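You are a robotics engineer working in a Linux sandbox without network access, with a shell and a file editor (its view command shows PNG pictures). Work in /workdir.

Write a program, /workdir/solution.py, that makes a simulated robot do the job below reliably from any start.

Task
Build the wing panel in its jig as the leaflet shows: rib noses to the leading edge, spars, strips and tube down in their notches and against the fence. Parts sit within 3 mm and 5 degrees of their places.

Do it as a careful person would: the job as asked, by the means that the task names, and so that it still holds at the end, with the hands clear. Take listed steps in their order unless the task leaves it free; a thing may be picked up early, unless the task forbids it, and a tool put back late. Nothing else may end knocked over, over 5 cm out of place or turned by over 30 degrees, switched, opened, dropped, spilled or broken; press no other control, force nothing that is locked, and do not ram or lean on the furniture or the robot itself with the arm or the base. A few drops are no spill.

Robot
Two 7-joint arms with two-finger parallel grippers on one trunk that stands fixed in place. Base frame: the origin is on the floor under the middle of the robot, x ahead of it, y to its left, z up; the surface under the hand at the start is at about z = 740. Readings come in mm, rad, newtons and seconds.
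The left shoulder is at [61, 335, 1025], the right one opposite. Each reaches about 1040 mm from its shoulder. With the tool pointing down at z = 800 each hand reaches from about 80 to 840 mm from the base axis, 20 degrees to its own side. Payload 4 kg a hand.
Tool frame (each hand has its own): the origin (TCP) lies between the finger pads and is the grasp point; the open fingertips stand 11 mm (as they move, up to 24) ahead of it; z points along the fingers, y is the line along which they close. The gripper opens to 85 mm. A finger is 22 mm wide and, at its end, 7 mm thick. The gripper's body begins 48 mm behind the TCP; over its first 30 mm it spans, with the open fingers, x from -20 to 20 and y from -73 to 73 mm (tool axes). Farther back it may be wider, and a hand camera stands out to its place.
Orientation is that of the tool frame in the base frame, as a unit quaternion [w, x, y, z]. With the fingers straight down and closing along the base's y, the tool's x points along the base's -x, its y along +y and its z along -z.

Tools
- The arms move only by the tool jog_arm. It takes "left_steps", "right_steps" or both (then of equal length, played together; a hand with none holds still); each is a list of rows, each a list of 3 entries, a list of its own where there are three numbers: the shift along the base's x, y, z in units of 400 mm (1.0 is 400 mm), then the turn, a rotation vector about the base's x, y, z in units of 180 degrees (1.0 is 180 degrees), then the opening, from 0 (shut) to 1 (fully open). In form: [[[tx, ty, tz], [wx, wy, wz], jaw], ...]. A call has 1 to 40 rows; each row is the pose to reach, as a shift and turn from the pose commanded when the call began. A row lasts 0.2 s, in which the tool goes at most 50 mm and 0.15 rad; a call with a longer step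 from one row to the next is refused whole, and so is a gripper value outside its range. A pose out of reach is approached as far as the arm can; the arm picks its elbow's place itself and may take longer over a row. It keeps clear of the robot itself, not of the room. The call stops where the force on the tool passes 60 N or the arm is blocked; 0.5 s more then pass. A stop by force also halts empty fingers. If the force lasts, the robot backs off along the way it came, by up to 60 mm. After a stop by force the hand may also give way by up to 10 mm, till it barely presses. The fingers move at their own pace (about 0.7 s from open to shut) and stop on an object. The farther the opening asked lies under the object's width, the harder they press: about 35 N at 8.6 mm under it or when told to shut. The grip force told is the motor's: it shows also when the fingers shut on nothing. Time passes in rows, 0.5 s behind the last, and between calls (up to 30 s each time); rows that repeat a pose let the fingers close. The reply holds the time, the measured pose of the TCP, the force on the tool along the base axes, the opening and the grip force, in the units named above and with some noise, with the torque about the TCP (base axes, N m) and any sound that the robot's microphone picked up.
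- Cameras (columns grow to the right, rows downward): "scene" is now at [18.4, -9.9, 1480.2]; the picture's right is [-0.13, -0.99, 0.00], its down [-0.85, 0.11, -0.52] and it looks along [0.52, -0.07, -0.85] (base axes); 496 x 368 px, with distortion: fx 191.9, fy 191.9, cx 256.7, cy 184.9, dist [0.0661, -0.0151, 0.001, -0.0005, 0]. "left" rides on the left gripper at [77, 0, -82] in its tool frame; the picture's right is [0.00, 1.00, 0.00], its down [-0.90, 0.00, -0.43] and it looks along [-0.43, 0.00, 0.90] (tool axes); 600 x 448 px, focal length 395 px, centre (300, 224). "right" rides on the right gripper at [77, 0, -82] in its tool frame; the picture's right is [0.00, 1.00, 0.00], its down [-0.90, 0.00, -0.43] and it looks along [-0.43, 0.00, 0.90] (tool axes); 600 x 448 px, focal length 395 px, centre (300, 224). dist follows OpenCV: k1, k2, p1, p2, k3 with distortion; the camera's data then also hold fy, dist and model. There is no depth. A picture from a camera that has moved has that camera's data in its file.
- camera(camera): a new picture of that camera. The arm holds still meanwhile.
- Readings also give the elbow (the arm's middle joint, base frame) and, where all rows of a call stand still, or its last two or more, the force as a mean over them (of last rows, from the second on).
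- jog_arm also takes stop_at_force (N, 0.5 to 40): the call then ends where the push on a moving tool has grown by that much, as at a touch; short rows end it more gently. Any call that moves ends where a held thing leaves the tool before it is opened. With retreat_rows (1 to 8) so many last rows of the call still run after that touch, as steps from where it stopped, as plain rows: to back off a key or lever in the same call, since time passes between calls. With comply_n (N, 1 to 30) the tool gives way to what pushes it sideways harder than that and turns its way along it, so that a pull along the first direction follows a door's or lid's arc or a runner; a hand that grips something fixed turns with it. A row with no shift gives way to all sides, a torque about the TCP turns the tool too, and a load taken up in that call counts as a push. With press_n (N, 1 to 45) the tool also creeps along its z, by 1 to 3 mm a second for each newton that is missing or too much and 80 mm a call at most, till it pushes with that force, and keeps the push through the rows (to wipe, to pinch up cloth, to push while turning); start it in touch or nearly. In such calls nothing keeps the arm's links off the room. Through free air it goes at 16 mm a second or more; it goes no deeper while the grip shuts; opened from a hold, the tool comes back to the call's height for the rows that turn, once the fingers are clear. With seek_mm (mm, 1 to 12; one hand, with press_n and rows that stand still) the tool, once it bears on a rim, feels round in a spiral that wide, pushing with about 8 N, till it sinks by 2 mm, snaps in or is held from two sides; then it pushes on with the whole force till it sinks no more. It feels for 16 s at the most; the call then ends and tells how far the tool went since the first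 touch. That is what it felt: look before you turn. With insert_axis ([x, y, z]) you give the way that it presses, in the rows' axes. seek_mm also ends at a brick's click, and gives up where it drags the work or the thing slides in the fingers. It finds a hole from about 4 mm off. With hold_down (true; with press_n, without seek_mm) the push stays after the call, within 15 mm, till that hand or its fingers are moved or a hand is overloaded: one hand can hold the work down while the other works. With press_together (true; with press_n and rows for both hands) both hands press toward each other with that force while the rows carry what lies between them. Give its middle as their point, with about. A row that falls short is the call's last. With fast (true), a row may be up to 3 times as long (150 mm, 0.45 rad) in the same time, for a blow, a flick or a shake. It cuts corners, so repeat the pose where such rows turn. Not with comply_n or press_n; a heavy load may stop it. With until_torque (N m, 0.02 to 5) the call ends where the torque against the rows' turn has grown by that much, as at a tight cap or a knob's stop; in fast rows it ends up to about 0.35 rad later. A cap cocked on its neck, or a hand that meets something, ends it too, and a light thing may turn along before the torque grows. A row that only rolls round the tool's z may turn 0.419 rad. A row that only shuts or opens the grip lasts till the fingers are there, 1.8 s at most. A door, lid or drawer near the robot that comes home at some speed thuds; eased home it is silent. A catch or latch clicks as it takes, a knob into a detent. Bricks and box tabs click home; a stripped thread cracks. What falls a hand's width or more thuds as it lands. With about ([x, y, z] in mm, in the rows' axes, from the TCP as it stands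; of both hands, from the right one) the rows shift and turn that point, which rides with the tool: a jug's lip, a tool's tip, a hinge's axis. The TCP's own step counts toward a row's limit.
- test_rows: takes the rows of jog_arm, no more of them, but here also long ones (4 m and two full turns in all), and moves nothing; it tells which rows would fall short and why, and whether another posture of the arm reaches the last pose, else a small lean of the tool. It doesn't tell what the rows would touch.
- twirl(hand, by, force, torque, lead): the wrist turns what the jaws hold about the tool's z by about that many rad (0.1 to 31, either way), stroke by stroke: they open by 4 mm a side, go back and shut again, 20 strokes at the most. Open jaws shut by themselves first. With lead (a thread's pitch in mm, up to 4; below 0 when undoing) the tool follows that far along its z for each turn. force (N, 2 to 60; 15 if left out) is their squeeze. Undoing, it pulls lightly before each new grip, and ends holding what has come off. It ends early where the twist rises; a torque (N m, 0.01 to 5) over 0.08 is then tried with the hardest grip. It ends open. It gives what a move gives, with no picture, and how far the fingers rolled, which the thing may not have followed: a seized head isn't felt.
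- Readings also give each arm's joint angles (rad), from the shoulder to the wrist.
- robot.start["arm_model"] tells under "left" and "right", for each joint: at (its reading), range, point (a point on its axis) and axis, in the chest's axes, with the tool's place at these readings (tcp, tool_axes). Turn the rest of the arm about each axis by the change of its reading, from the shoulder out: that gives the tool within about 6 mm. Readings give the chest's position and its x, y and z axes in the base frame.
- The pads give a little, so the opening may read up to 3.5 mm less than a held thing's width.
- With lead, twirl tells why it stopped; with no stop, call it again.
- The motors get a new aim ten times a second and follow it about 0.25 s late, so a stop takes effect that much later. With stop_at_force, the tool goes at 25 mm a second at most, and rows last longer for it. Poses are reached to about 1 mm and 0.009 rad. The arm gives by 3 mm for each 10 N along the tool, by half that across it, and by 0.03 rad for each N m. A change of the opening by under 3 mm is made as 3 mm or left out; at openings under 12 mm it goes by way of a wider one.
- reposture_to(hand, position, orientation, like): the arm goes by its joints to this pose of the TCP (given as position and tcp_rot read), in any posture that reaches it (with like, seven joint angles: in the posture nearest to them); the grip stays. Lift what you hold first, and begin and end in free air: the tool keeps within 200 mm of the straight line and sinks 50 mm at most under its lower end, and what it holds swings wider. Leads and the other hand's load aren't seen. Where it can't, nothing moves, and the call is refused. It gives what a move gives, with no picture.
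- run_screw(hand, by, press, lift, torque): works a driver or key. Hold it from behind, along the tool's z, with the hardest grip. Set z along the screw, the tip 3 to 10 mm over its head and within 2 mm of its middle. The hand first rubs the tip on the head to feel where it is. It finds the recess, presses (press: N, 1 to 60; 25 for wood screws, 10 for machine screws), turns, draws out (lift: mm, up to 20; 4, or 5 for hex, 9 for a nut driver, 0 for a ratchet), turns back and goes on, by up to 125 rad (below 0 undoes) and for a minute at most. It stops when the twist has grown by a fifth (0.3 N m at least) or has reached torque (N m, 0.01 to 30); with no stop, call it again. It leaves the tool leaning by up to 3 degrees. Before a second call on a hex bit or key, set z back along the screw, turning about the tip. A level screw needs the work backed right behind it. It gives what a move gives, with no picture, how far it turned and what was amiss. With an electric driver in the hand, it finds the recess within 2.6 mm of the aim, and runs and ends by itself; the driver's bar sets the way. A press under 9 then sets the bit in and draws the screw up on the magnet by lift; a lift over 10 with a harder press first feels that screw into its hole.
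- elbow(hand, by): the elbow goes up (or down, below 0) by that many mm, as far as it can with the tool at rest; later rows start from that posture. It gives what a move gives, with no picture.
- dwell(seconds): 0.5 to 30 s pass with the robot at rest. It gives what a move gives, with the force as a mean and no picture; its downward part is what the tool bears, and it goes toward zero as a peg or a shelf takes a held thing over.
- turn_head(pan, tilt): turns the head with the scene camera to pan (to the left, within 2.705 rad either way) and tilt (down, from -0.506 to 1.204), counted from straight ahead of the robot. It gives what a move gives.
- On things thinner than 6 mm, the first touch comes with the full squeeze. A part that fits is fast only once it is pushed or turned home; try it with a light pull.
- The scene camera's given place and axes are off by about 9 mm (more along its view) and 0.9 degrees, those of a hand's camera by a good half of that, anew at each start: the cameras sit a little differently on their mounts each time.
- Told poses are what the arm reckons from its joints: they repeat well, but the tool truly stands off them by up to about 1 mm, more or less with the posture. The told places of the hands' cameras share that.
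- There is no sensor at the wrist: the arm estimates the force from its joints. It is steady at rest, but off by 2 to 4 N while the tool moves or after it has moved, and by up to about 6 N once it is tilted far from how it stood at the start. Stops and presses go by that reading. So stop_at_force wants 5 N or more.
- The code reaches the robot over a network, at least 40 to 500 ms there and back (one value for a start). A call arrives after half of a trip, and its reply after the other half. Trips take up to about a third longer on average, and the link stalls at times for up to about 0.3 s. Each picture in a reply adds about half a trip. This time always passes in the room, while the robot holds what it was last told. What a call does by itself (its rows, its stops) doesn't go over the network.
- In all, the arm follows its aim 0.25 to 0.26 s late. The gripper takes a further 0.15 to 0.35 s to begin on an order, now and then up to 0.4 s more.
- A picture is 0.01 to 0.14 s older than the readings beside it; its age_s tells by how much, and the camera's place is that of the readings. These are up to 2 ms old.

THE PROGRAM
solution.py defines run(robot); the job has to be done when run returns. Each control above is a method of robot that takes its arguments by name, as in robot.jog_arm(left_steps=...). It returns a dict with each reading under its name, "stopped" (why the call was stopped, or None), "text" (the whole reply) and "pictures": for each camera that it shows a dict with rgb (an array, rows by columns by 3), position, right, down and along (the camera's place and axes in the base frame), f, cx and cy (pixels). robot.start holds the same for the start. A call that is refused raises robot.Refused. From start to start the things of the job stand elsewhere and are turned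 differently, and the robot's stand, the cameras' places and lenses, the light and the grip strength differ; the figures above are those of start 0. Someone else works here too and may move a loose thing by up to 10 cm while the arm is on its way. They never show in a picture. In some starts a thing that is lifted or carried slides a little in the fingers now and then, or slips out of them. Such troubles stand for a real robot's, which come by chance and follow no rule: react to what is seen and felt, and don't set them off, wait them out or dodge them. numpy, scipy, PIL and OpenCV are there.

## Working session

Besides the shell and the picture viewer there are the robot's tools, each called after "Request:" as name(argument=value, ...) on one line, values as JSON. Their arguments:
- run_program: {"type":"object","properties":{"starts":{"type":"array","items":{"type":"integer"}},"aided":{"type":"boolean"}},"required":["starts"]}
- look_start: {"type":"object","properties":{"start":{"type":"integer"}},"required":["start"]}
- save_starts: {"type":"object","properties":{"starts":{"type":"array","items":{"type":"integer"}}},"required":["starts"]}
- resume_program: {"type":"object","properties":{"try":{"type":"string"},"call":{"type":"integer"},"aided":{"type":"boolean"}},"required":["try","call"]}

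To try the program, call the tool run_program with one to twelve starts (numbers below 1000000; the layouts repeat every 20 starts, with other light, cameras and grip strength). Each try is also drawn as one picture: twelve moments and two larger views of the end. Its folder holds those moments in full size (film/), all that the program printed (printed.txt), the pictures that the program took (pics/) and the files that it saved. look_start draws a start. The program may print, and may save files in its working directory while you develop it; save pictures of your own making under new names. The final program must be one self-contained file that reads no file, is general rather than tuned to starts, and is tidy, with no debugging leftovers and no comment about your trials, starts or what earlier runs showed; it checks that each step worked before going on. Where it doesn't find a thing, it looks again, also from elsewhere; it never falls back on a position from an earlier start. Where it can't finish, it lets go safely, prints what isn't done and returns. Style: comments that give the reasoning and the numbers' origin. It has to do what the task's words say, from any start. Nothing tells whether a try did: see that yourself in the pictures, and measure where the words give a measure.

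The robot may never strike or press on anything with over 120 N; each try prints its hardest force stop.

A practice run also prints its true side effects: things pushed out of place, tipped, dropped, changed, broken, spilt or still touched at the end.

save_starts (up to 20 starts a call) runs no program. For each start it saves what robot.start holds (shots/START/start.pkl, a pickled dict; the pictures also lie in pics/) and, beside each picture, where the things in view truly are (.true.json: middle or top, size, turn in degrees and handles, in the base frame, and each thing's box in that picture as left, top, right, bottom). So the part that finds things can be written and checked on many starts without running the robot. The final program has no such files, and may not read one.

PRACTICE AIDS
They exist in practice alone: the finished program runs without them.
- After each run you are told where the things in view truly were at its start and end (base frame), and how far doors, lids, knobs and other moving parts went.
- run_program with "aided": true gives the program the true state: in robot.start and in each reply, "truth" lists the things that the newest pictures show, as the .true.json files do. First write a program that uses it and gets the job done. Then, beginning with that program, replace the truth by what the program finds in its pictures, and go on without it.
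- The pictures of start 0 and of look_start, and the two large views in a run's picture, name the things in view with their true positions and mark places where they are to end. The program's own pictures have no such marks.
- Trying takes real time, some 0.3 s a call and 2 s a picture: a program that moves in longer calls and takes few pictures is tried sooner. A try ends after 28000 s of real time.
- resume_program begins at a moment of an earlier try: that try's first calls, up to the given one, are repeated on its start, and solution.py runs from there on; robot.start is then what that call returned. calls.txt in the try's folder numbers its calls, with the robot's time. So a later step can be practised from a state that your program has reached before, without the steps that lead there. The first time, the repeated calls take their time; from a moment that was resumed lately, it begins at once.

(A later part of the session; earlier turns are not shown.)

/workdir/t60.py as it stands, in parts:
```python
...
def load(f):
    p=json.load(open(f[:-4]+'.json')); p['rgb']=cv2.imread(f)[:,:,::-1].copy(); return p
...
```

Request:
run_program(starts=[224,227,234,236,237,238,239,240,241,242,243,244])

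```text
start 224: the program ran to its end; ended at 1289 s after 658 calls; force stops 0; side effects: none; picture: runs/036_start224/film.png
truly, at the start (base frame, mm): plywood rib middle [444.0, -399.0, 769.0], turned -76.0 degrees; plywood rib middle [411.0, -265.0, 769.0], turned -76.0 degrees; plywood rib middle [428.0, -332.0, 769.0], turned -76.0 degrees; balsa rib middle [406.0, -243.0, 769.0], turned -76.0 degrees; balsa rib middle [417.0, -287.0, 769.0], turned -76.0 degrees; balsa rib middle [422.0, -310.0, 769.0], turned -76.0 degrees; balsa rib middle [433.0, -354.0, 769.0], turned -76.0 degrees; balsa rib middle [438.0, -377.0, 769.0], turned -76.0 degrees; balsa rib middle [449.0, -421.0, 769.0], turned -76.0 degrees; trailing edge middle [402.0, 418.0, 756.0], turned 1.0 degrees; leading edge middle [403.0, 376.0, 759.0], turned 1.0 degrees; carbon strip middle [404.0, 344.0, 755.0], turned 1.0 degrees; spruce spar middle [404.0, 315.0, 756.0], turned 1.0 degrees; carbon strip middle [405.0, 286.0, 755.0], turned 1.0 degrees; spruce spar middle [405.0, 257.0, 756.0], turned 1.0 degrees; brass joiner tube middle [288.0, 131.0, 744.0], turned 15.0 degrees
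truly, at the end (base frame, mm): plywood rib middle [456.0, 165.0, 775.0], turned -90.0 degrees; plywood rib middle [456.0, 205.0, 775.0], turned -90.0 degrees; plywood rib middle [456.0, 125.0, 775.0], turned -90.0 degrees; balsa rib middle [456.0, 85.0, 775.0], turned -90.0 degrees; balsa rib middle [456.0, -115.0, 775.0], turned -90.0 degrees; balsa rib middle [456.0, 45.0, 775.0], turned -90.0 degrees; balsa rib middle [456.0, 5.0, 775.0], turned -90.0 degrees; balsa rib middle [456.0, -35.0, 775.0], turned -90.0 degrees; balsa rib middle [456.0, -75.0, 775.0], turned -90.0 degrees; trailing edge middle [368.0, 46.0, 766.0], turned -90.0 degrees; leading edge middle [538.0, 46.0, 769.0], turned -90.0 degrees; carbon strip middle [418.0, 46.0, 778.0], turned -90.0 degrees; spruce spar middle [483.0, 46.0, 785.0], turned -90.0 degrees; carbon strip middle [511.0, 46.0, 782.0], turned -90.0 degrees; spruce spar middle [483.0, 46.0, 766.0], turned -90.0 degrees; brass joiner tube middle [455.0, 161.0, 779.0], turned -90.0 degrees

start 227: the program ran to its end; ended at 1438 s after 685 calls; force stops 0; side effects: none; picture: runs/036_start227/film.png
truly, at the start (base frame, mm): plywood rib middle [596.0, -392.0, 769.0], turned -96.0 degrees; plywood rib middle [611.0, -255.0, 769.0], turned -96.0 degrees; plywood rib middle [604.0, -324.0, 769.0], turned -96.0 degrees; balsa rib middle [614.0, -232.0, 769.0], turned -96.0 degrees; balsa rib middle [609.0, -278.0, 769.0], turned -96.0 degrees; balsa rib middle [606.0, -301.0, 769.0], turned -96.0 degrees; balsa rib middle [601.0, -347.0, 769.0], turned -96.0 degrees; balsa rib middle [599.0, -369.0, 769.0], turned -96.0 degrees; balsa rib middle [593.0, -415.0, 769.0], turned -96.0 degrees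; trailing edge middle [627.0, 438.0, 756.0], turned -2.0 degrees; leading edge middle [625.0, 396.0, 759.0], turned -2.0 degrees; carbon strip middle [624.0, 364.0, 755.0], turned -2.0 degrees; spruce spar middle [622.0, 335.0, 756.0], turned -2.0 degrees; carbon strip middle [621.0, 306.0, 755.0], turned -2.0 degrees; spruce spar middle [620.0, 277.0, 756.0], turned -2.0 degrees; brass joiner tube middle [459.0, 190.0, 744.0], turned -78.0 degrees
truly, at the end (base frame, mm): plywood rib middle [656.0, 125.0, 775.0], turned -90.0 degrees; plywood rib middle [656.0, 205.0, 775.0], turned -90.0 degrees; plywood rib middle [656.0, 165.0, 775.0], turned -90.0 degrees; balsa rib middle [656.0, 85.0, 775.0], turned -90.0 degrees; balsa rib middle [656.0, 45.0, 775.0], turned -90.0 degrees; balsa rib middle [656.0, 5.0, 775.0], turned -90.0 degrees; balsa rib middle [656.0, -35.0, 775.0], turned -90.0 degrees; balsa rib middle [656.0, -75.0, 775.0], turned -90.0 degrees; balsa rib middle [656.0, -115.0, 775.0], turned -90.0 degrees; trailing edge middle [568.0, 46.0, 766.0], turned -90.0 degrees; leading edge middle [738.0, 46.0, 769.0], turned -90.0 degrees; carbon strip middle [617.0, 46.0, 778.0], turned -90.0 degrees; spruce spar middle [682.0, 46.0, 785.0], turned -90.0 degrees; carbon strip middle [711.0, 46.0, 782.0], turned -90.0 degrees; spruce spar middle [683.0, 46.0, 766.0], turned -90.0 degrees; brass joiner tube middle [655.0, 160.0, 779.0], turned -90.0 degrees
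wing tip: it no longer lies where it was

start 234: the program ran to its end; ended at 1605 s after 814 calls; force stops 0; side effects: none; picture: runs/036_start234/film.png
truly, at the start (base frame, mm): plywood rib middle [508.0, -550.0, 769.0], turned -91.0 degrees; plywood rib middle [511.0, -412.0, 769.0], turned -91.0 degrees; plywood rib middle [509.0, -481.0, 769.0], turned -91.0 degrees; balsa rib middle [511.0, -389.0, 769.0], turned -91.0 degrees; balsa rib middle [510.0, -435.0, 769.0], turned -91.0 degrees; balsa rib middle [510.0, -458.0, 769.0], turned -91.0 degrees; balsa rib middle [509.0, -504.0, 769.0], turned -91.0 degrees; balsa rib middle [508.0, -527.0, 769.0], turned -91.0 degrees; balsa rib middle [507.0, -573.0, 769.0], turned -91.0 degrees; trailing edge middle [454.0, 312.0, 756.0], turned 6.0 degrees; leading edge middle [458.0, 271.0, 759.0], turned 6.0 degrees; carbon strip middle [462.0, 239.0, 755.0], turned 6.0 degrees; spruce spar middle [465.0, 210.0, 756.0], turned 6.0 degrees; carbon strip middle [468.0, 181.0, 755.0], turned 6.0 degrees; spruce spar middle [471.0, 152.0, 756.0], turned 6.0 degrees; brass joiner tube middle [278.0, -14.0, 744.0], turned -98.0 degrees
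truly, at the end (base frame, mm): plywood rib middle [506.0, 15.0, 775.0], turned -90.0 degrees; plywood rib middle [506.0, 55.0, 775.0], turned -90.0 degrees; plywood rib middle [506.0, -25.0, 775.0], turned -90.0 degrees; balsa rib middle [506.0, -65.0, 775.0], turned -90.0 degrees; balsa rib middle [506.0, -105.0, 775.0], turned -90.0 degrees; balsa rib middle [506.0, -185.0, 775.0], turned -90.0 degrees; balsa rib middle [506.0, -145.0, 775.0], turned -90.0 degrees; balsa rib middle [506.0, -225.0, 775.0], turned -90.0 degrees; balsa rib middle [506.0, -265.0, 775.0], turned -90.0 degrees; trailing edge middle [418.0, -104.0, 766.0], turned -90.0 degrees; leading edge middle [588.0, -104.0, 769.0], turned -90.0 degrees; carbon strip middle [468.0, -104.0, 778.0], turned -90.0 degrees; spruce spar middle [533.0, -104.0, 785.0], turned -90.0 degrees; carbon strip middle [561.0, -104.0, 782.0], turned -90.0 degrees; spruce spar middle [533.0, -104.0, 766.0], turned -90.0 degrees; brass joiner tube middle [505.0, 11.0, 779.0], turned -90.0 degrees
rib 1: it slipped out of the fingers
rib 1: the fingers meet something on the way to it
wing tip: it no longer lies where it was

start 236: the program ran to its end; ended at 1297 s after 638 calls; force stops 0; side effects: none; picture: runs/036_start236/film.png
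truly, at the start (base frame, mm): plywood rib middle [642.0, -462.0, 769.0], turned -91.0 degrees; plywood rib middle [645.0, -324.0, 769.0], turned -91.0 degrees; plywood rib middle [643.0, -393.0, 769.0], turned -91.0 degrees; balsa rib middle [645.0, -301.0, 769.0], turned -91.0 degrees; balsa rib middle [644.0, -347.0, 769.0], turned -91.0 degrees; balsa rib middle [644.0, -370.0, 769.0], turned -91.0 degrees; balsa rib middle [643.0, -416.0, 769.0], turned -91.0 degrees; balsa rib middle [642.0, -439.0, 769.0], turned -91.0 degrees; balsa rib middle [642.0, -485.0, 769.0], turned -91.0 degrees; trailing edge middle [631.0, 427.0, 756.0], turned -3.0 degrees; leading edge middle [629.0, 385.0, 759.0], turned -3.0 degrees; carbon strip middle [627.0, 353.0, 755.0], turned -3.0 degrees; spruce spar middle [625.0, 324.0, 756.0], turned -3.0 degrees; carbon strip middle [624.0, 295.0, 755.0], turned -3.0 degrees; spruce spar middle [622.0, 266.0, 756.0], turned -3.0 degrees; brass joiner tube middle [478.0, 187.0, 744.0], turned -91.0 degrees
truly, at the end (base frame, mm): plywood rib middle [656.0, 115.0, 775.0], turned -90.0 degrees; plywood rib middle [656.0, 155.0, 775.0], turned -90.0 degrees; plywood rib middle [656.0, 75.0, 775.0], turned -90.0 degrees; balsa rib middle [656.0, 35.0, 775.0], turned -90.0 degrees; balsa rib middle [656.0, -5.0, 775.0], turned -90.0 degrees; balsa rib middle [656.0, -125.0, 775.0], turned -90.0 degrees; balsa rib middle [656.0, -45.0, 775.0], turned -90.0 degrees; balsa rib middle [656.0, -85.0, 775.0], turned -90.0 degrees; balsa rib middle [656.0, -164.0, 775.0], turned -90.0 degrees; trailing edge middle [568.0, -4.0, 766.0], turned -90.0 degrees; leading edge middle [738.0, -4.0, 769.0], turned -90.0 degrees; carbon strip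 middle [618.0, -4.0, 778.0], turned -90.0 degrees; spruce spar middle [683.0, -4.0, 785.0], turned -90.0 degrees; carbon strip middle [711.0, -4.0, 782.0], turned -90.0 degrees; spruce spar middle [683.0, -4.0, 766.0], turned -90.0 degrees; brass joiner tube middle [655.0, 111.0, 779.0], turned -90.0 degrees

start 237: the program ran to its end; ended at 1865 s after 827 calls; force stops 0; side effects: none; picture: runs/036_start237/film.png
truly, at the start (base frame, mm): plywood rib middle [627.0, -377.0, 769.0], turned -85.0 degrees; plywood rib middle [614.0, -240.0, 769.0], turned -85.0 degrees; plywood rib middle [621.0, -308.0, 769.0], turned -85.0 degrees; balsa rib middle [612.0, -217.0, 769.0], turned -85.0 degrees; balsa rib middle [616.0, -262.0, 769.0], turned -85.0 degrees; balsa rib middle [618.0, -285.0, 769.0], turned -85.0 degrees; balsa rib middle [623.0, -331.0, 769.0], turned -85.0 degrees; balsa rib middle [625.0, -354.0, 769.0], turned -85.0 degrees; balsa rib middle [629.0, -400.0, 769.0], turned -85.0 degrees; trailing edge middle [512.0, 427.0, 756.0], turned 1.0 degrees; leading edge middle [513.0, 385.0, 759.0], turned 1.0 degrees; carbon strip middle [514.0, 353.0, 755.0], turned 1.0 degrees; spruce spar middle [515.0, 324.0, 756.0], turned 1.0 degrees; carbon strip middle [516.0, 295.0, 755.0], turned 1.0 degrees; spruce spar middle [516.0, 266.0, 756.0], turned 1.0 degrees; brass joiner tube middle [366.0, 89.0, 744.0], turned 44.0 degrees
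truly, at the end (base frame, mm): plywood rib middle [556.0, 166.0, 775.0], turned -90.0 degrees; plywood rib middle [556.0, 205.0, 775.0], turned -90.0 degrees; plywood rib middle [556.0, 125.0, 775.0], turned -90.0 degrees; balsa rib middle [555.0, 85.0, 775.0], turned -90.0 degrees; balsa rib middle [555.0, -75.0, 775.0], turned -90.0 degrees; balsa rib middle [555.0, -114.0, 775.0], turned -90.0 degrees; balsa rib middle [555.0, 46.0, 775.0], turned -90.0 degrees; balsa rib middle [555.0, 5.0, 775.0], turned -90.0 degrees; balsa rib middle [555.0, -35.0, 775.0], turned -90.0 degrees; trailing edge middle [467.0, 46.0, 766.0], turned -90.0 degrees; leading edge middle [637.0, 46.0, 769.0], turned -90.0 degrees; carbon strip middle [517.0, 46.0, 778.0], turned -90.0 degrees; spruce spar middle [582.0, 46.0, 785.0], turned -90.0 degrees; carbon strip middle [610.0, 46.0, 782.0], turned -90.0 degrees; spruce spar middle [583.0, 46.0, 766.0], turned -90.0 degrees; brass joiner tube middle [554.0, 161.0, 779.0], turned -90.0 degrees
lower spar: it slipped out of the fingers
rib 8: it slipped out of the fingers
wing tip: it no longer lies where it was
wing tip: it slipped out of the fingers

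start 238: the program ran to its end; ended at 1322 s after 663 calls; force stops 0; side effects: none; picture: runs/036_start238/film.png
truly, at the start (base frame, mm): plywood rib middle [658.0, -380.0, 769.0], turned -104.0 degrees; plywood rib middle [691.0, -246.0, 769.0], turned -104.0 degrees; plywood rib middle [674.0, -313.0, 769.0], turned -104.0 degrees; balsa rib middle [696.0, -224.0, 769.0], turned -104.0 degrees; balsa rib middle [685.0, -269.0, 769.0], turned -104.0 degrees; balsa rib middle [680.0, -291.0, 769.0], turned -104.0 degrees; balsa rib middle [669.0, -335.0, 769.0], turned -104.0 degrees; balsa rib middle [663.0, -358.0, 769.0], turned -104.0 degrees; balsa rib middle [652.0, -402.0, 769.0], turned -104.0 degrees; trailing edge middle [698.0, 436.0, 756.0], turned -5.0 degrees; leading edge middle [695.0, 394.0, 759.0], turned -5.0 degrees; carbon strip middle [692.0, 362.0, 755.0], turned -5.0 degrees; spruce spar middle [690.0, 334.0, 756.0], turned -5.0 degrees; carbon strip middle [687.0, 305.0, 755.0], turned -5.0 degrees; spruce spar middle [684.0, 276.0, 756.0], turned -5.0 degrees; brass joiner tube middle [468.0, 94.0, 744.0], turned -111.0 degrees
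truly, at the end (base frame, mm): plywood rib middle [656.0, 125.0, 775.0], turned -90.0 degrees; plywood rib middle [656.0, 205.0, 775.0], turned -90.0 degrees; plywood rib middle [656.0, 165.0, 775.0], turned -90.0 degrees; balsa rib middle [656.0, 85.0, 775.0], turned -90.0 degrees; balsa rib middle [656.0, 45.0, 775.0], turned -90.0 degrees; balsa rib middle [656.0, 5.0, 775.0], turned -90.0 degrees; balsa rib middle [656.0, -35.0, 775.0], turned -90.0 degrees; balsa rib middle [656.0, -115.0, 775.0], turned -90.0 degrees; balsa rib middle [656.0, -75.0, 775.0], turned -90.0 degrees; trailing edge middle [568.0, 46.0, 766.0], turned -90.0 degrees; leading edge middle [738.0, 46.0, 769.0], turned -90.0 degrees; carbon strip middle [618.0, 46.0, 778.0], turned -90.0 degrees; spruce spar middle [683.0, 46.0, 785.0], turned -90.0 degrees; carbon strip middle [711.0, 46.0, 782.0], turned -90.0 degrees; spruce spar middle [683.0, 46.0, 766.0], turned -90.0 degrees; brass joiner tube middle [655.0, 161.0, 779.0], turned 90.0 degrees

start 239: the program ran to its end; ended at 1541 s after 721 calls; force stops 0; side effects: none; picture: runs/036_start239/film.png
truly, at the start (base frame, mm): plywood rib middle [594.0, -465.0, 769.0], turned -80.0 degrees; plywood rib middle [569.0, -329.0, 769.0], turned -80.0 degrees; plywood rib middle [582.0, -397.0, 769.0], turned -80.0 degrees; balsa rib middle [565.0, -306.0, 769.0], turned -80.0 degrees; balsa rib middle [574.0, -352.0, 769.0], turned -80.0 degrees; balsa rib middle [578.0, -374.0, 769.0], turned -80.0 degrees; balsa rib middle [586.0, -419.0, 769.0], turned -80.0 degrees; balsa rib middle [590.0, -442.0, 769.0], turned -80.0 degrees; balsa rib middle [598.0, -487.0, 769.0], turned -80.0 degrees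; trailing edge middle [614.0, 347.0, 756.0], turned -13.0 degrees; leading edge middle [605.0, 306.0, 759.0], turned -13.0 degrees; carbon strip middle [598.0, 275.0, 755.0], turned -13.0 degrees; spruce spar middle [592.0, 247.0, 756.0], turned -13.0 degrees; carbon strip middle [585.0, 218.0, 755.0], turned -13.0 degrees; spruce spar middle [579.0, 190.0, 756.0], turned -13.0 degrees; brass joiner tube middle [465.0, 30.0, 744.0], turned -77.0 degrees
truly, at the end (base frame, mm): plywood rib middle [656.0, 25.0, 775.0], turned -90.0 degrees; plywood rib middle [656.0, 105.0, 775.0], turned -90.0 degrees; plywood rib middle [656.0, 65.0, 775.0], turned -90.0 degrees; balsa rib middle [656.0, -15.0, 775.0], turned -90.0 degrees; balsa rib middle [656.0, -55.0, 775.0], turned -90.0 degrees; balsa rib middle [656.0, -175.0, 775.0], turned -90.0 degrees; balsa rib middle [656.0, -95.0, 775.0], turned -90.0 degrees; balsa rib middle [656.0, -135.0, 775.0], turned -90.0 degrees; balsa rib middle [656.0, -215.0, 775.0], turned -90.0 degrees; trailing edge middle [568.0, -54.0, 766.0], turned -90.0 degrees; leading edge middle [738.0, -54.0, 769.0], turned -90.0 degrees; carbon strip middle [618.0, -54.0, 778.0], turned -90.0 degrees; spruce spar middle [683.0, -54.0, 785.0], turned -90.0 degrees; carbon strip middle [711.0, -54.0, 782.0], turned -90.0 degrees; spruce spar middle [683.0, -54.0, 766.0], turned -90.0 degrees; brass joiner tube middle [655.0, 61.0, 779.0], turned -90.0 degrees
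front strip: it slipped out of the fingers

start 240: the program ran to its end; ended at 1281 s after 649 calls; force stops 0; side effects: none; picture: runs/036_start240/film.png
truly, at the start (base frame, mm): plywood rib middle [519.0, -417.0, 769.0], turned -99.0 degrees; plywood rib middle [540.0, -281.0, 769.0], turned -99.0 degrees; plywood rib middle [529.0, -349.0, 769.0], turned -99.0 degrees; balsa rib middle [543.0, -258.0, 769.0], turned -99.0 degrees; balsa rib middle [536.0, -304.0, 769.0], turned -99.0 degrees; balsa rib middle [533.0, -326.0, 769.0], turned -99.0 degrees; balsa rib middle [526.0, -372.0, 769.0], turned -99.0 degrees; balsa rib middle [523.0, -394.0, 769.0], turned -99.0 degrees; balsa rib middle [516.0, -440.0, 769.0], turned -99.0 degrees; trailing edge middle [565.0, 375.0, 756.0], turned 0.0 degrees; leading edge middle [566.0, 333.0, 759.0], turned 0.0 degrees; carbon strip middle [566.0, 301.0, 755.0], turned 0.0 degrees; spruce spar middle [566.0, 272.0, 756.0], turned 0.0 degrees; carbon strip middle [566.0, 243.0, 755.0], turned 0.0 degrees; spruce spar middle [566.0, 214.0, 756.0], turned 0.0 degrees; brass joiner tube middle [318.0, 36.0, 744.0], turned 83.0 degrees
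truly, at the end (base frame, mm): plywood rib middle [506.0, 75.0, 775.0], turned -90.0 degrees; plywood rib middle [506.0, 155.0, 775.0], turned -90.0 degrees; plywood rib middle [506.0, 115.0, 775.0], turned -90.0 degrees; balsa rib middle [506.0, 35.0, 775.0], turned -90.0 degrees; balsa rib middle [506.0, -5.0, 775.0], turned -90.0 degrees; balsa rib middle [506.0, -45.0, 775.0], turned -90.0 degrees; balsa rib middle [506.0, -85.0, 775.0], turned -90.0 degrees; balsa rib middle [506.0, -165.0, 775.0], turned -90.0 degrees; balsa rib middle [506.0, -125.0, 775.0], turned -90.0 degrees; trailing edge middle [418.0, -4.0, 766.0], turned -90.0 degrees; leading edge middle [588.0, -4.0, 769.0], turned -90.0 degrees; carbon strip middle [468.0, -4.0, 778.0], turned -90.0 degrees; spruce spar middle [533.0, -4.0, 766.0], turned -90.0 degrees; carbon strip middle [561.0, -4.0, 782.0], turned -90.0 degrees; spruce spar middle [533.0, -4.0, 785.0], turned -90.0 degrees; brass joiner tube middle [505.0, 111.0, 779.0], turned 90.0 degrees

start 241: the program ran to its end; ended at 1430 s after 686 calls; force stops 0; side effects: none; picture: runs/036_start241/film.png
truly, at the start (base frame, mm): plywood rib middle [381.0, -456.0, 769.0], turned -92.0 degrees; plywood rib middle [385.0, -318.0, 769.0], turned -92.0 degrees; plywood rib middle [383.0, -387.0, 769.0], turned -92.0 degrees; balsa rib middle [386.0, -295.0, 769.0], turned -92.0 degrees; balsa rib middle [384.0, -341.0, 769.0], turned -92.0 degrees; balsa rib middle [384.0, -364.0, 769.0], turned -92.0 degrees; balsa rib middle [382.0, -410.0, 769.0], turned -92.0 degrees; balsa rib middle [381.0, -433.0, 769.0], turned -92.0 degrees; balsa rib middle [380.0, -479.0, 769.0], turned -92.0 degrees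; trailing edge middle [447.0, 368.0, 756.0], turned -5.0 degrees; leading edge middle [443.0, 326.0, 759.0], turned -5.0 degrees; carbon strip middle [441.0, 294.0, 755.0], turned -5.0 degrees; spruce spar middle [438.0, 266.0, 756.0], turned -5.0 degrees; carbon strip middle [436.0, 237.0, 755.0], turned -5.0 degrees; spruce spar middle [433.0, 208.0, 756.0], turned -5.0 degrees; brass joiner tube middle [318.0, 89.0, 744.0], turned 133.0 degrees
truly, at the end (base frame, mm): plywood rib middle [506.0, 25.0, 775.0], turned -90.0 degrees; plywood rib middle [507.0, 105.0, 775.0], turned -90.0 degrees; plywood rib middle [507.0, 65.0, 775.0], turned -90.0 degrees; balsa rib middle [506.0, -15.0, 775.0], turned -90.0 degrees; balsa rib middle [506.0, -55.0, 775.0], turned -90.0 degrees; balsa rib middle [506.0, -134.0, 775.0], turned -90.0 degrees; balsa rib middle [506.0, -94.0, 775.0], turned -90.0 degrees; balsa rib middle [506.0, -175.0, 775.0], turned -90.0 degrees; balsa rib middle [506.0, -215.0, 775.0], turned -90.0 degrees; trailing edge middle [418.0, -54.0, 766.0], turned -90.0 degrees; leading edge middle [588.0, -54.0, 769.0], turned -90.0 degrees; carbon strip middle [468.0, -54.0, 778.0], turned -90.0 degrees; spruce spar middle [533.0, -54.0, 785.0], turned -90.0 degrees; carbon strip middle [561.0, -54.0, 782.0], turned -90.0 degrees; spruce spar middle [533.0, -54.0, 766.0], turned -90.0 degrees; brass joiner tube middle [505.0, 61.0, 779.0], turned 90.0 degrees
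joiner tube: it no longer lies where it was

start 242: the program ran to its end; ended at 1385 s after 707 calls; force stops 0; side effects: none; picture: runs/036_start242/film.png
truly, at the start (base frame, mm): plywood rib middle [543.0, -302.0, 769.0], turned -90.0 degrees; plywood rib middle [542.0, -164.0, 769.0], turned -90.0 degrees; plywood rib middle [542.0, -233.0, 769.0], turned -90.0 degrees; balsa rib middle [542.0, -141.0, 769.0], turned -90.0 degrees; balsa rib middle [542.0, -187.0, 769.0], turned -90.0 degrees; balsa rib middle [542.0, -210.0, 769.0], turned -90.0 degrees; balsa rib middle [542.0, -256.0, 769.0], turned -90.0 degrees; balsa rib middle [543.0, -279.0, 769.0], turned -90.0 degrees; balsa rib middle [543.0, -325.0, 769.0], turned -90.0 degrees; trailing edge middle [593.0, 482.0, 756.0], turned -2.0 degrees; leading edge middle [565.0, 432.0, 759.0], turned 178.0 degrees; carbon strip middle [590.0, 408.0, 755.0], turned -2.0 degrees; spruce spar middle [589.0, 379.0, 756.0], turned -2.0 degrees; carbon strip middle [587.0, 350.0, 755.0], turned -2.0 degrees; spruce spar middle [586.0, 321.0, 756.0], turned -2.0 degrees; brass joiner tube middle [408.0, 120.0, 744.0], turned -113.0 degrees
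truly, at the end (base frame, mm): plywood rib middle [606.0, 175.0, 775.0], turned -90.0 degrees; plywood rib middle [606.0, 255.0, 775.0], turned -90.0 degrees; plywood rib middle [606.0, 215.0, 775.0], turned -90.0 degrees; balsa rib middle [606.0, 135.0, 775.0], turned -90.0 degrees; balsa rib middle [606.0, 96.0, 775.0], turned -90.0 degrees; balsa rib middle [606.0, 55.0, 775.0], turned -90.0 degrees; balsa rib middle [606.0, -65.0, 775.0], turned -90.0 degrees; balsa rib middle [606.0, -25.0, 775.0], turned -90.0 degrees; trailing edge middle [517.0, 96.0, 766.0], turned -90.0 degrees; leading edge middle [688.0, 96.0, 769.0], turned -90.0 degrees; carbon strip middle [568.0, 96.0, 778.0], turned -90.0 degrees; spruce spar middle [634.0, 95.0, 793.0], turned -92.0 degrees; carbon strip middle [661.0, 96.0, 782.0], turned -90.0 degrees; spruce spar middle [633.0, 96.0, 766.0], turned -90.0 degrees; brass joiner tube middle [605.0, 211.0, 779.0], turned 90.0 degrees; wing tip middle [599.0, -87.0, 768.0], turned -90.0 degrees

start 243: the program ran to its end; ended at 3438 s after 1470 calls; force stops 0; side effects: none; picture: runs/036_start243/film.png
truly, at the start (base frame, mm): plywood rib middle [502.0, -543.0, 769.0], turned -106.0 degrees; plywood rib middle [540.0, -410.0, 769.0], turned -106.0 degrees; plywood rib middle [521.0, -476.0, 769.0], turned -106.0 degrees; balsa rib middle [546.0, -388.0, 769.0], turned -106.0 degrees; balsa rib middle [533.0, -432.0, 769.0], turned -106.0 degrees; balsa rib middle [527.0, -454.0, 769.0], turned -106.0 degrees; balsa rib middle [515.0, -499.0, 769.0], turned -106.0 degrees; balsa rib middle [509.0, -521.0, 769.0], turned -106.0 degrees; balsa rib middle [496.0, -565.0, 769.0], turned -106.0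 degrees; trailing edge middle [501.0, 308.0, 756.0], turned 2.0 degrees; leading edge middle [502.0, 266.0, 759.0], turned 2.0 degrees; carbon strip middle [503.0, 234.0, 755.0], turned 2.0 degrees; spruce spar middle [504.0, 205.0, 756.0], turned 2.0 degrees; carbon strip middle [505.0, 177.0, 755.0], turned 2.0 degrees; spruce spar middle [506.0, 148.0, 756.0], turned 2.0 degrees; brass joiner tube middle [355.0, 67.0, 744.0], turned -66.0 degrees
truly, at the end (base frame, mm): plywood rib middle [556.0, 15.0, 775.0], turned -90.0 degrees; plywood rib middle [532.0, -356.0, 741.0], turned 84.0 degrees; plywood rib middle [556.0, 55.0, 775.0], turned -90.0 degrees; balsa rib middle [508.0, -329.0, 741.0], turned 81.0 degrees; balsa rib middle [536.0, -439.0, 769.0], turned -107.0 degrees; balsa rib middle [529.0, -461.0, 769.0], turned -107.0 degrees; balsa rib middle [516.0, -505.0, 769.0], turned -107.0 degrees; balsa rib middle [510.0, -527.0, 769.0], turned -107.0 degrees; balsa rib middle [497.0, -571.0, 769.0], turned -107.0 degrees; trailing edge middle [501.0, 308.0, 756.0], turned 2.0 degrees; leading edge middle [502.0, 266.0, 759.0], turned 2.0 degrees; carbon strip middle [503.0, 234.0, 755.0], turned 2.0 degrees; spruce spar middle [504.0, 205.0, 756.0], turned 2.0 degrees; carbon strip middle [505.0, 177.0, 755.0], turned 2.0 degrees; spruce spar middle [583.0, -104.0, 766.0], turned -90.0 degrees; brass joiner tube middle [355.0, 67.0, 744.0], turned -66.0 degrees
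rib 1: it slipped out of the fingers
rib 1: it lay too near another rib
rib 3: it slipped out of the fingers
rib 3: the fingers meet something on the way to it
rib 3: the fingers meet something on the way to it
rib 3: the fingers meet something on the way to it
rib 3: the fingers meet something on the way to it
rib 3: the fingers meet something on the way to it
rib 3: the fingers meet something on the way to it
rib 3: the fingers meet something on the way to it
Stopped: the rib 3 could not be put in. Not done: rib 3, rib 4, rib 5, rib 6, rib 7, rib 8, rib 9, leading edge, trailing edge, joiner tube, wing tip, top spar, front strip, rear strip.

start 244: the program ran to its end; ended at 1513 s after 665 calls; force stops 0; side effects: none; picture: runs/036_start244/film.png
truly, at the start (base frame, mm): plywood rib middle [444.0, -399.0, 769.0], turned -76.0 degrees; plywood rib middle [411.0, -265.0, 769.0], turned -76.0 degrees; plywood rib middle [427.0, -332.0, 769.0], turned -76.0 degrees; balsa rib middle [406.0, -243.0, 769.0], turned -76.0 degrees; balsa rib middle [417.0, -287.0, 769.0], turned -76.0 degrees; balsa rib middle [422.0, -310.0, 769.0], turned -76.0 degrees; balsa rib middle [433.0, -355.0, 769.0], turned -76.0 degrees; balsa rib middle [438.0, -377.0, 769.0], turned -76.0 degrees; balsa rib middle [449.0, -422.0, 769.0], turned -76.0 degrees; trailing edge middle [402.0, 418.0, 756.0], turned 1.0 degrees; leading edge middle [403.0, 376.0, 759.0], turned 1.0 degrees; carbon strip middle [404.0, 344.0, 755.0], turned 1.0 degrees; spruce spar middle [404.0, 315.0, 756.0], turned 1.0 degrees; carbon strip middle [405.0, 286.0, 755.0], turned 1.0 degrees; spruce spar middle [406.0, 257.0, 756.0], turned 1.0 degrees; brass joiner tube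 middle [288.0, 131.0, 744.0], turned 15.0 degrees
truly, at the end (base frame, mm): plywood rib middle [456.0, 125.0, 775.0], turned -90.0 degrees; plywood rib middle [456.0, 205.0, 775.0], turned -90.0 degrees; plywood rib middle [456.0, 165.0, 775.0], turned -90.0 degrees; balsa rib middle [456.0, 85.0, 775.0], turned -90.0 degrees; balsa rib middle [456.0, 5.0, 775.0], turned -90.0 degrees; balsa rib middle [456.0, -115.0, 775.0], turned -90.0 degrees; balsa rib middle [456.0, 45.0, 775.0], turned -90.0 degrees; balsa rib middle [456.0, -35.0, 775.0], turned -90.0 degrees; balsa rib middle [456.0, -75.0, 775.0], turned -90.0 degrees; trailing edge middle [368.0, 46.0, 766.0], turned -90.0 degrees; leading edge middle [538.0, 46.0, 769.0], turned -90.0 degrees; carbon strip middle [418.0, 46.0, 778.0], turned -90.0 degrees; spruce spar middle [483.0, 46.0, 785.0], turned -90.0 degrees; carbon strip middle [511.0, 46.0, 782.0], turned -90.0 degrees; spruce spar middle [483.0, 45.0, 766.0], turned -90.0 degrees; brass joiner tube middle [456.0, 161.0, 779.0], turned -90.0 degrees
```

```bash
cd /workdir; sed -n '/wing tip$/,$p' runs/036_start242/log.txt | grep -v "examine\|spot" | cut -c1-140
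```

```text
950s call 499 wing tip
   grip right side 0 [-109.   -0.    0.] [-64.   1.  12.]
   fit last_look [103] [-0.06  0.4   0.    0.    0.   -0.07] [0.71 0.61] 
    clasp 511 26.9 [ 0.2 -0.4  0.3] [1.2, -0.3, -1.2]
   jig 105 [-0.31  0.14 -0.05  0.02  0.03 -0.04] 1.0
   fit measure [104] [-0.5   0.    1.02 -0.    0.28  0.  ] [0.7  0.69] 
   fit measure [105] [ 0.26 -0.02  0.    0.    0.   -0.04] [0.61 0.4 ] 
   fit measure [104, 105] [-0.06  0.    0.01 -0.    0.12 -0.04] [0.68 0.56] 
   lower 523 0.36 [-0.18 -0.05 14.57  0.11 -0.13 -0.06] [0.1, -0.1, -0.5] 26.9 
   fit seated [106] [-0.26  0.    0.85  0.    0.18  0.  ] [0.78 0.52] 
   fit seated [106] [-0.26  0.    0.85  0.    0.19  0.  ] [0.78 0.52] 
1023s call 530 top spar
   grip left side 0 [177.  -0.   0.] [ 0. 20.  6.]
   fit last_look [109] [0.23 0.   0.   0.   0.   0.13] [0.77 0.  ] 
    clasp 543 8.0 [ 0.2  0.2 -0.2] [0.4, 1.1, 1.7]
    STOP 550 feel_fence the force on the tool changed by as much
    STOP 551 feel_fence the force on the tool changed by as much
   fence -1.7
   jig 111 [ 0.37 -0.16  0.28 -0.03  0.17 -0.01] 0.99
   fit measure [110] [ 0.   -0.    0.1   0.07 -0.   -0.  ] [0.78 0.27] 
   fit measure [111] [-0.09  0.    0.   -0.   -0.   -0.22] [0.8 0. ] 
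    STOP 561 lower the force on the tool changed by as much
   lower 561 -0.43 [ 0.26  0.22 -0.43 -0.17 -0.08 -0.  ] [0.0, 2.7, 2.6] 8.0 
   fit seated [112] [ 0.   -0.61 -0.23 -0.06  0.    0.  ] [0.81 0.58] 
   fit seated [112] [ 0.   -0.61 -0.23 -0.06  0.    0.  ] [0.81 0.58] 
1091s call 568 front strip
   grip left side 0 [177.  -0.   0.] [ 0. 20.  6.]
   fit last_look [115] [ 0.61 -0.    0.    0.    0.    0.12] [0.62 0.  ] 
    clasp 581 5.9 [ 0.2 -0.6 -0. ] [-0.4, 0.5, 1.8]
    STOP 587 feel_fence the force on the tool changed by as much
    STOP 588 feel_fence the force on the tool changed by as much
   fence -1.56
   jig 117 [-0.01 -0.05 -0.28  0.07 -0.08 -0.09] 1.0
   fit measure [116] [ 0.    0.01 -2.25  0.42 -0.   -0.  ] [0.65 0.16] 
   fit measure [117] [-0.46  0.    0.   -0.   -0.   -0.19] [0.75 0.  ] 
    STOP 599 lower the force on the tool changed by as much
   lower 599 -2.2 [-0.14  0.19 -2.2   0.25 -0.16  0.08] [-0.8, -0.5, 3.2] 5.9 
   fit seated [118] [ 0.   -2.17 -1.6  -0.04  0.    0.  ] [0.67 0.65] 
   fit seated [118] [ 0.   -2.17 -1.6  -0.04  0.    0.  ] [0.67 0.65] 
1165s call 606 rear strip
   grip left side 0 [177.  -0.   0.] [ 0. 20.  6.]
   fit last_look [121] [ 0.56 -0.    0.    0.    0.    0.17] [0.7 0. ] 
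    clasp 619 5.9 [ 0.3 -0.3  0.5] [-0.1, 2.6, 0.7]
    STOP 625 feel_fence the force on the tool changed by as much
    STOP 626 feel_fence the force on the tool changed by as much
   fence -1.23
   jig 123 [ 0.19 -0.22 -0.17  0.03  0.   -0.03] 1.0
   fit measure [122] [ 0.    0.   -1.8   0.28  0.   -0.  ] [0.65 0.31] 
   fit measure [123] [-0.5  0.   0.  -0.  -0.  -0.2] [0.77 0.  ] 
    STOP 635 lower the force on the tool changed by as much
   lower 635 -1.88 [-0.27  0.27 -1.88  0.13  0.   -0.06] [-0.8, 1.6, 2.5] 5.9 
   fit seated [124] [ 0.   -2.21 -2.21  0.27  0.    0.  ] [0.68 0.62] 
   fit seated [124] [ 0.   -2.21 -2.21  0.27  0.    0.  ] [0.68 0.61] 
   UNSEATED rear strip
   fit misplacement [125, 126, 127, 128] [-1.09 -0.11 -1.69  0.03  5.28 -0.19] [0.69 0.45] 
   MISPLACED 2.8
   strays 129 13 [(0.49, [-39, 0, 22, 0, -4, 0], ''), (0.47, [-45, -12, 35, 0, -28, 1], '')]
   refine 132 0.49 [-39, 2, 22, 180, -5, 0] 
   inspect 1.14 [-39, 1, 21, 180, -5, 0] 
   FIND 676 [-39, 1, 21, 180, -5, 0] 
   grip left side 0 [90.  0.  5.] [ 0. 20.  6.]
   fit last_look [136] [ 0.48 -0.    0.    0.   -0.   -0.04] [0.58 0.  ] 
    clasp 682 5.9 [-0.  -0.1  0.2] [-0.1, -0.5, 4.1]
    STOP 688 feel_fence the force on the tool changed by as much
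    STOP 689 feel_fence the force on the tool changed by as much
   fence 0.1
   jig 138 [ 0.19 -0.02 -0.11  0.03  0.04 -0.03] 0.99
   fit measure [137] [-0.    0.    0.07  0.14 -0.    0.  ] [0.62 0.27] 
   fit measure [138] [-0.39  0.    0.   -0.   -0.   -0.11] [0.8 0. ] 
    STOP 699 lower the force on the tool changed by as much
   lower 699 -1.74 [-0.39  0.03 -1.74  0.24  0.16  0.04] [0.6, 1.2, 3.8] 5.9 
   fit seated [139] [ 0.   -2.   -1.95  0.14  0.    0.  ] [0.67 0.59] 
   fit seated [139] [ 0.   -2.   -1.95  0.14  0.    0.  ] [0.67 0.59] 
end 1385.0
```

```bash
cd /workdir && python - <<'E'
import pickle,cv2,numpy as np
from PIL import Image, ImageDraw
D=pickle.load(open('runs/036_start242/data.pkl','rb'))
ns=[124,128,132,136,137,139]
S=Image.new('RGB',(1500,746))
for i,n in enumerate(ns):
    im=Image.fromarray(cv2.imdecode(D['views'][n]['pic']['rgb'],1)).resize((500,373)); ImageDraw.Draw(im).text((4,4),str(n),fill=(255,0,0)); S.paste(im,(500*(i%3),373*(i//3)))
S.save('s.png')
E
```

```text
(no output)
```

View /workdir/s.png

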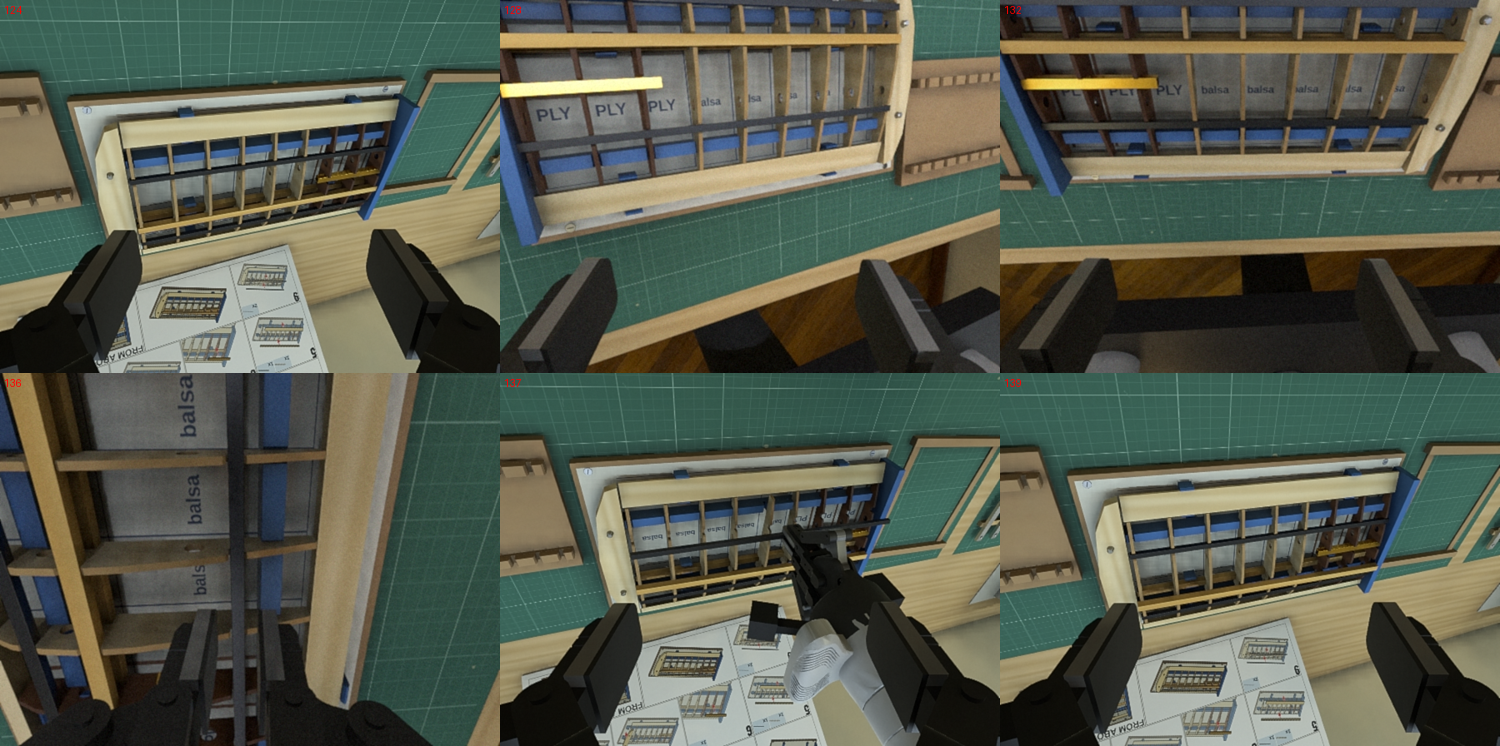

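```bash
cd /workdir; sed -n '/rib 1$/,$p' runs/036_start243/log.txt | grep "PRINT\|FIND\|grip\|clasp \|call\|PLAN" | grep -v "STOP" | cut -c1-110 | head -48;  python - <<'E'
import pickle,cv2,numpy as np
from PIL import Image, ImageDraw
D=pickle.load(open('runs/036_start243/data.pkl','rb'))
ll=[i for i,v in enumerate(D['views']) if v['step']=='last_look' and v['part']=='rib 3']
ns=[ll[0],ll[1]-3,ll[1],ll[2]]
S=Image.new('RGB',(1800,336))
for i,n in enumerate(ns):
    im=Image.fromarray(cv2.imdecode(D['views'][n]['pic']['rgb'],1)).resize((450,336)); ImageDraw.Draw(im).text((4,4),str(n),fill=(255,0,0)); S.paste(im,(450*i,0))
S.save('s.png')
E
```

```text
226s call 84 rib 1
   grip right side 0 [164.  -0.   0.] [13.  0. 26.]
    clasp 96 2.9 [-0.3 -0.2 -0.4] [0.9, 1.4, 0.5]
PRINT rib 1: it slipped out of the fingers
   FIND 125 [-15, -262, -12, -15, 0, -88] 
   grip right side -90 [165.   0.  -2.] [-68.  -4.   7.]
BLOCKED    clasp 131 19.7 [  0.1   0.2 -32.1] [2.0, 0.6, -1.3]
PRINT rib 1: it lay too near another rib
   FIND 196 [-35, -370, 3, -16, 0, 0] 
   grip right side 0 [164.  -0.   0.] [13.  0. 26.]
    clasp 202 2.9 [-0.2 -0.2  0.3] [-0.2, 2.5, -0.3]
577s call 222 rib 2
   grip right side 0 [164.  -0.   0.] [13.  0. 23.]
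    clasp 236 2.9 [ 0.3  0.2 -0. ] [-0.8, 1.6, -0.2]
646s call 253 rib 3
   FIND 303 [-28, -259, -11, -14, 0, -88] 
   grip right side -90 [166.   0.  -2.] [-68.  -4.   7.]
    clasp 310 13.7 [ 0.6  1.7 -3. ] [-0.8, -0.6, 3.5]
PRINT rib 3: it slipped out of the fingers
   FIND 415 [-28, -263, -12, -17, 0, -88] 
   grip right side -90 [163.   0.  -2.] [-68.  -4.   7.]
BLOCKED    clasp 424 19.9 [  0.2   0.4 -31.9] [-0.1, 0.8, -2.0]
   grip right side -90 [163.   0.  -2.] [-45.  -4.   9.]
BLOCKED    clasp 432 24.7 [  0.3   0.3 -31.9] [-0.1, 2.1, -0.3]
   grip right side -90 [166.   0.  -2.] [-0. -4. 14.]
BLOCKED    clasp 439 32.9 [ -0.3  -0.3 -31.9] [-0.3, 1.3, -1.4]
   grip right side -90 [166.   0.  -2.] [-22.  -4.  12.]
BLOCKED    clasp 447 30.0 [  0.6   0.2 -31.6] [0.1, 1.9, -2.0]
   grip right side -90 [166.   0.  -2.] [22. -4. 14.]
BLOCKED    clasp 455 32.9 [ -0.2   0.1 -31.6] [0.8, 2.0, -1.9]
   grip right side -90 [166.   0.  -2.] [68. -4. 11.]
BLOCKED    clasp 462 28.1 [ -0.1   0.8 -32.2] [0.2, 2.0, -1.3]
   grip right side -90 [166.   0.  -2.] [-68.  -4.   7.]
BLOCKED    clasp 470 19.9 [  0.4   0.4 -32.1] [0.8, 1.0, -1.4]
PRINT rib 3: the fingers meet something on the way to it
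   FIND 585 [-28, -263, -11, -14, 0, -89] 
   grip right side -90 [166.   0.  -1.] [45. -4. 13.]
BLOCKED    clasp 591 31.9 [  0.5   0.2 -31.5] [-0.2, 1.1, -1.7]
   grip right side -90 [166.   0.  -1.] [-45.  -4.   9.]
BLOCKED    clasp 598 24.0 [ -0.4   0.4 -31.6] [0.8, 1.9, -2.7]
   grip right side -90 [166.   0.  -1.] [-0. -4. 14.]
BLOCKED    clasp 605 33.1 [  0.1   0.  -31.6] [1.0, 1.8, -2.0]
   grip right side -90 [166.   0.  -1.] [-22.  -4.  12.]
BLOCKED    clasp 612 30.0 [  0.   -0.3 -32. ] [0.9, 0.4, -2.2]
   grip right side -90 [166.   0.  -1.] [22. -4. 14.]
BLOCKED    clasp 619 33.1 [  0.1  -0.4 -31.8] [-0.4, 1.4, -3.0]
   grip right side -90 [166.   0.  -1.] [68. -4. 11.]
BLOCKED    clasp 627 28.1 [  0.4  -0.8 -32.1] [0.3, 1.1, -2.6]
```

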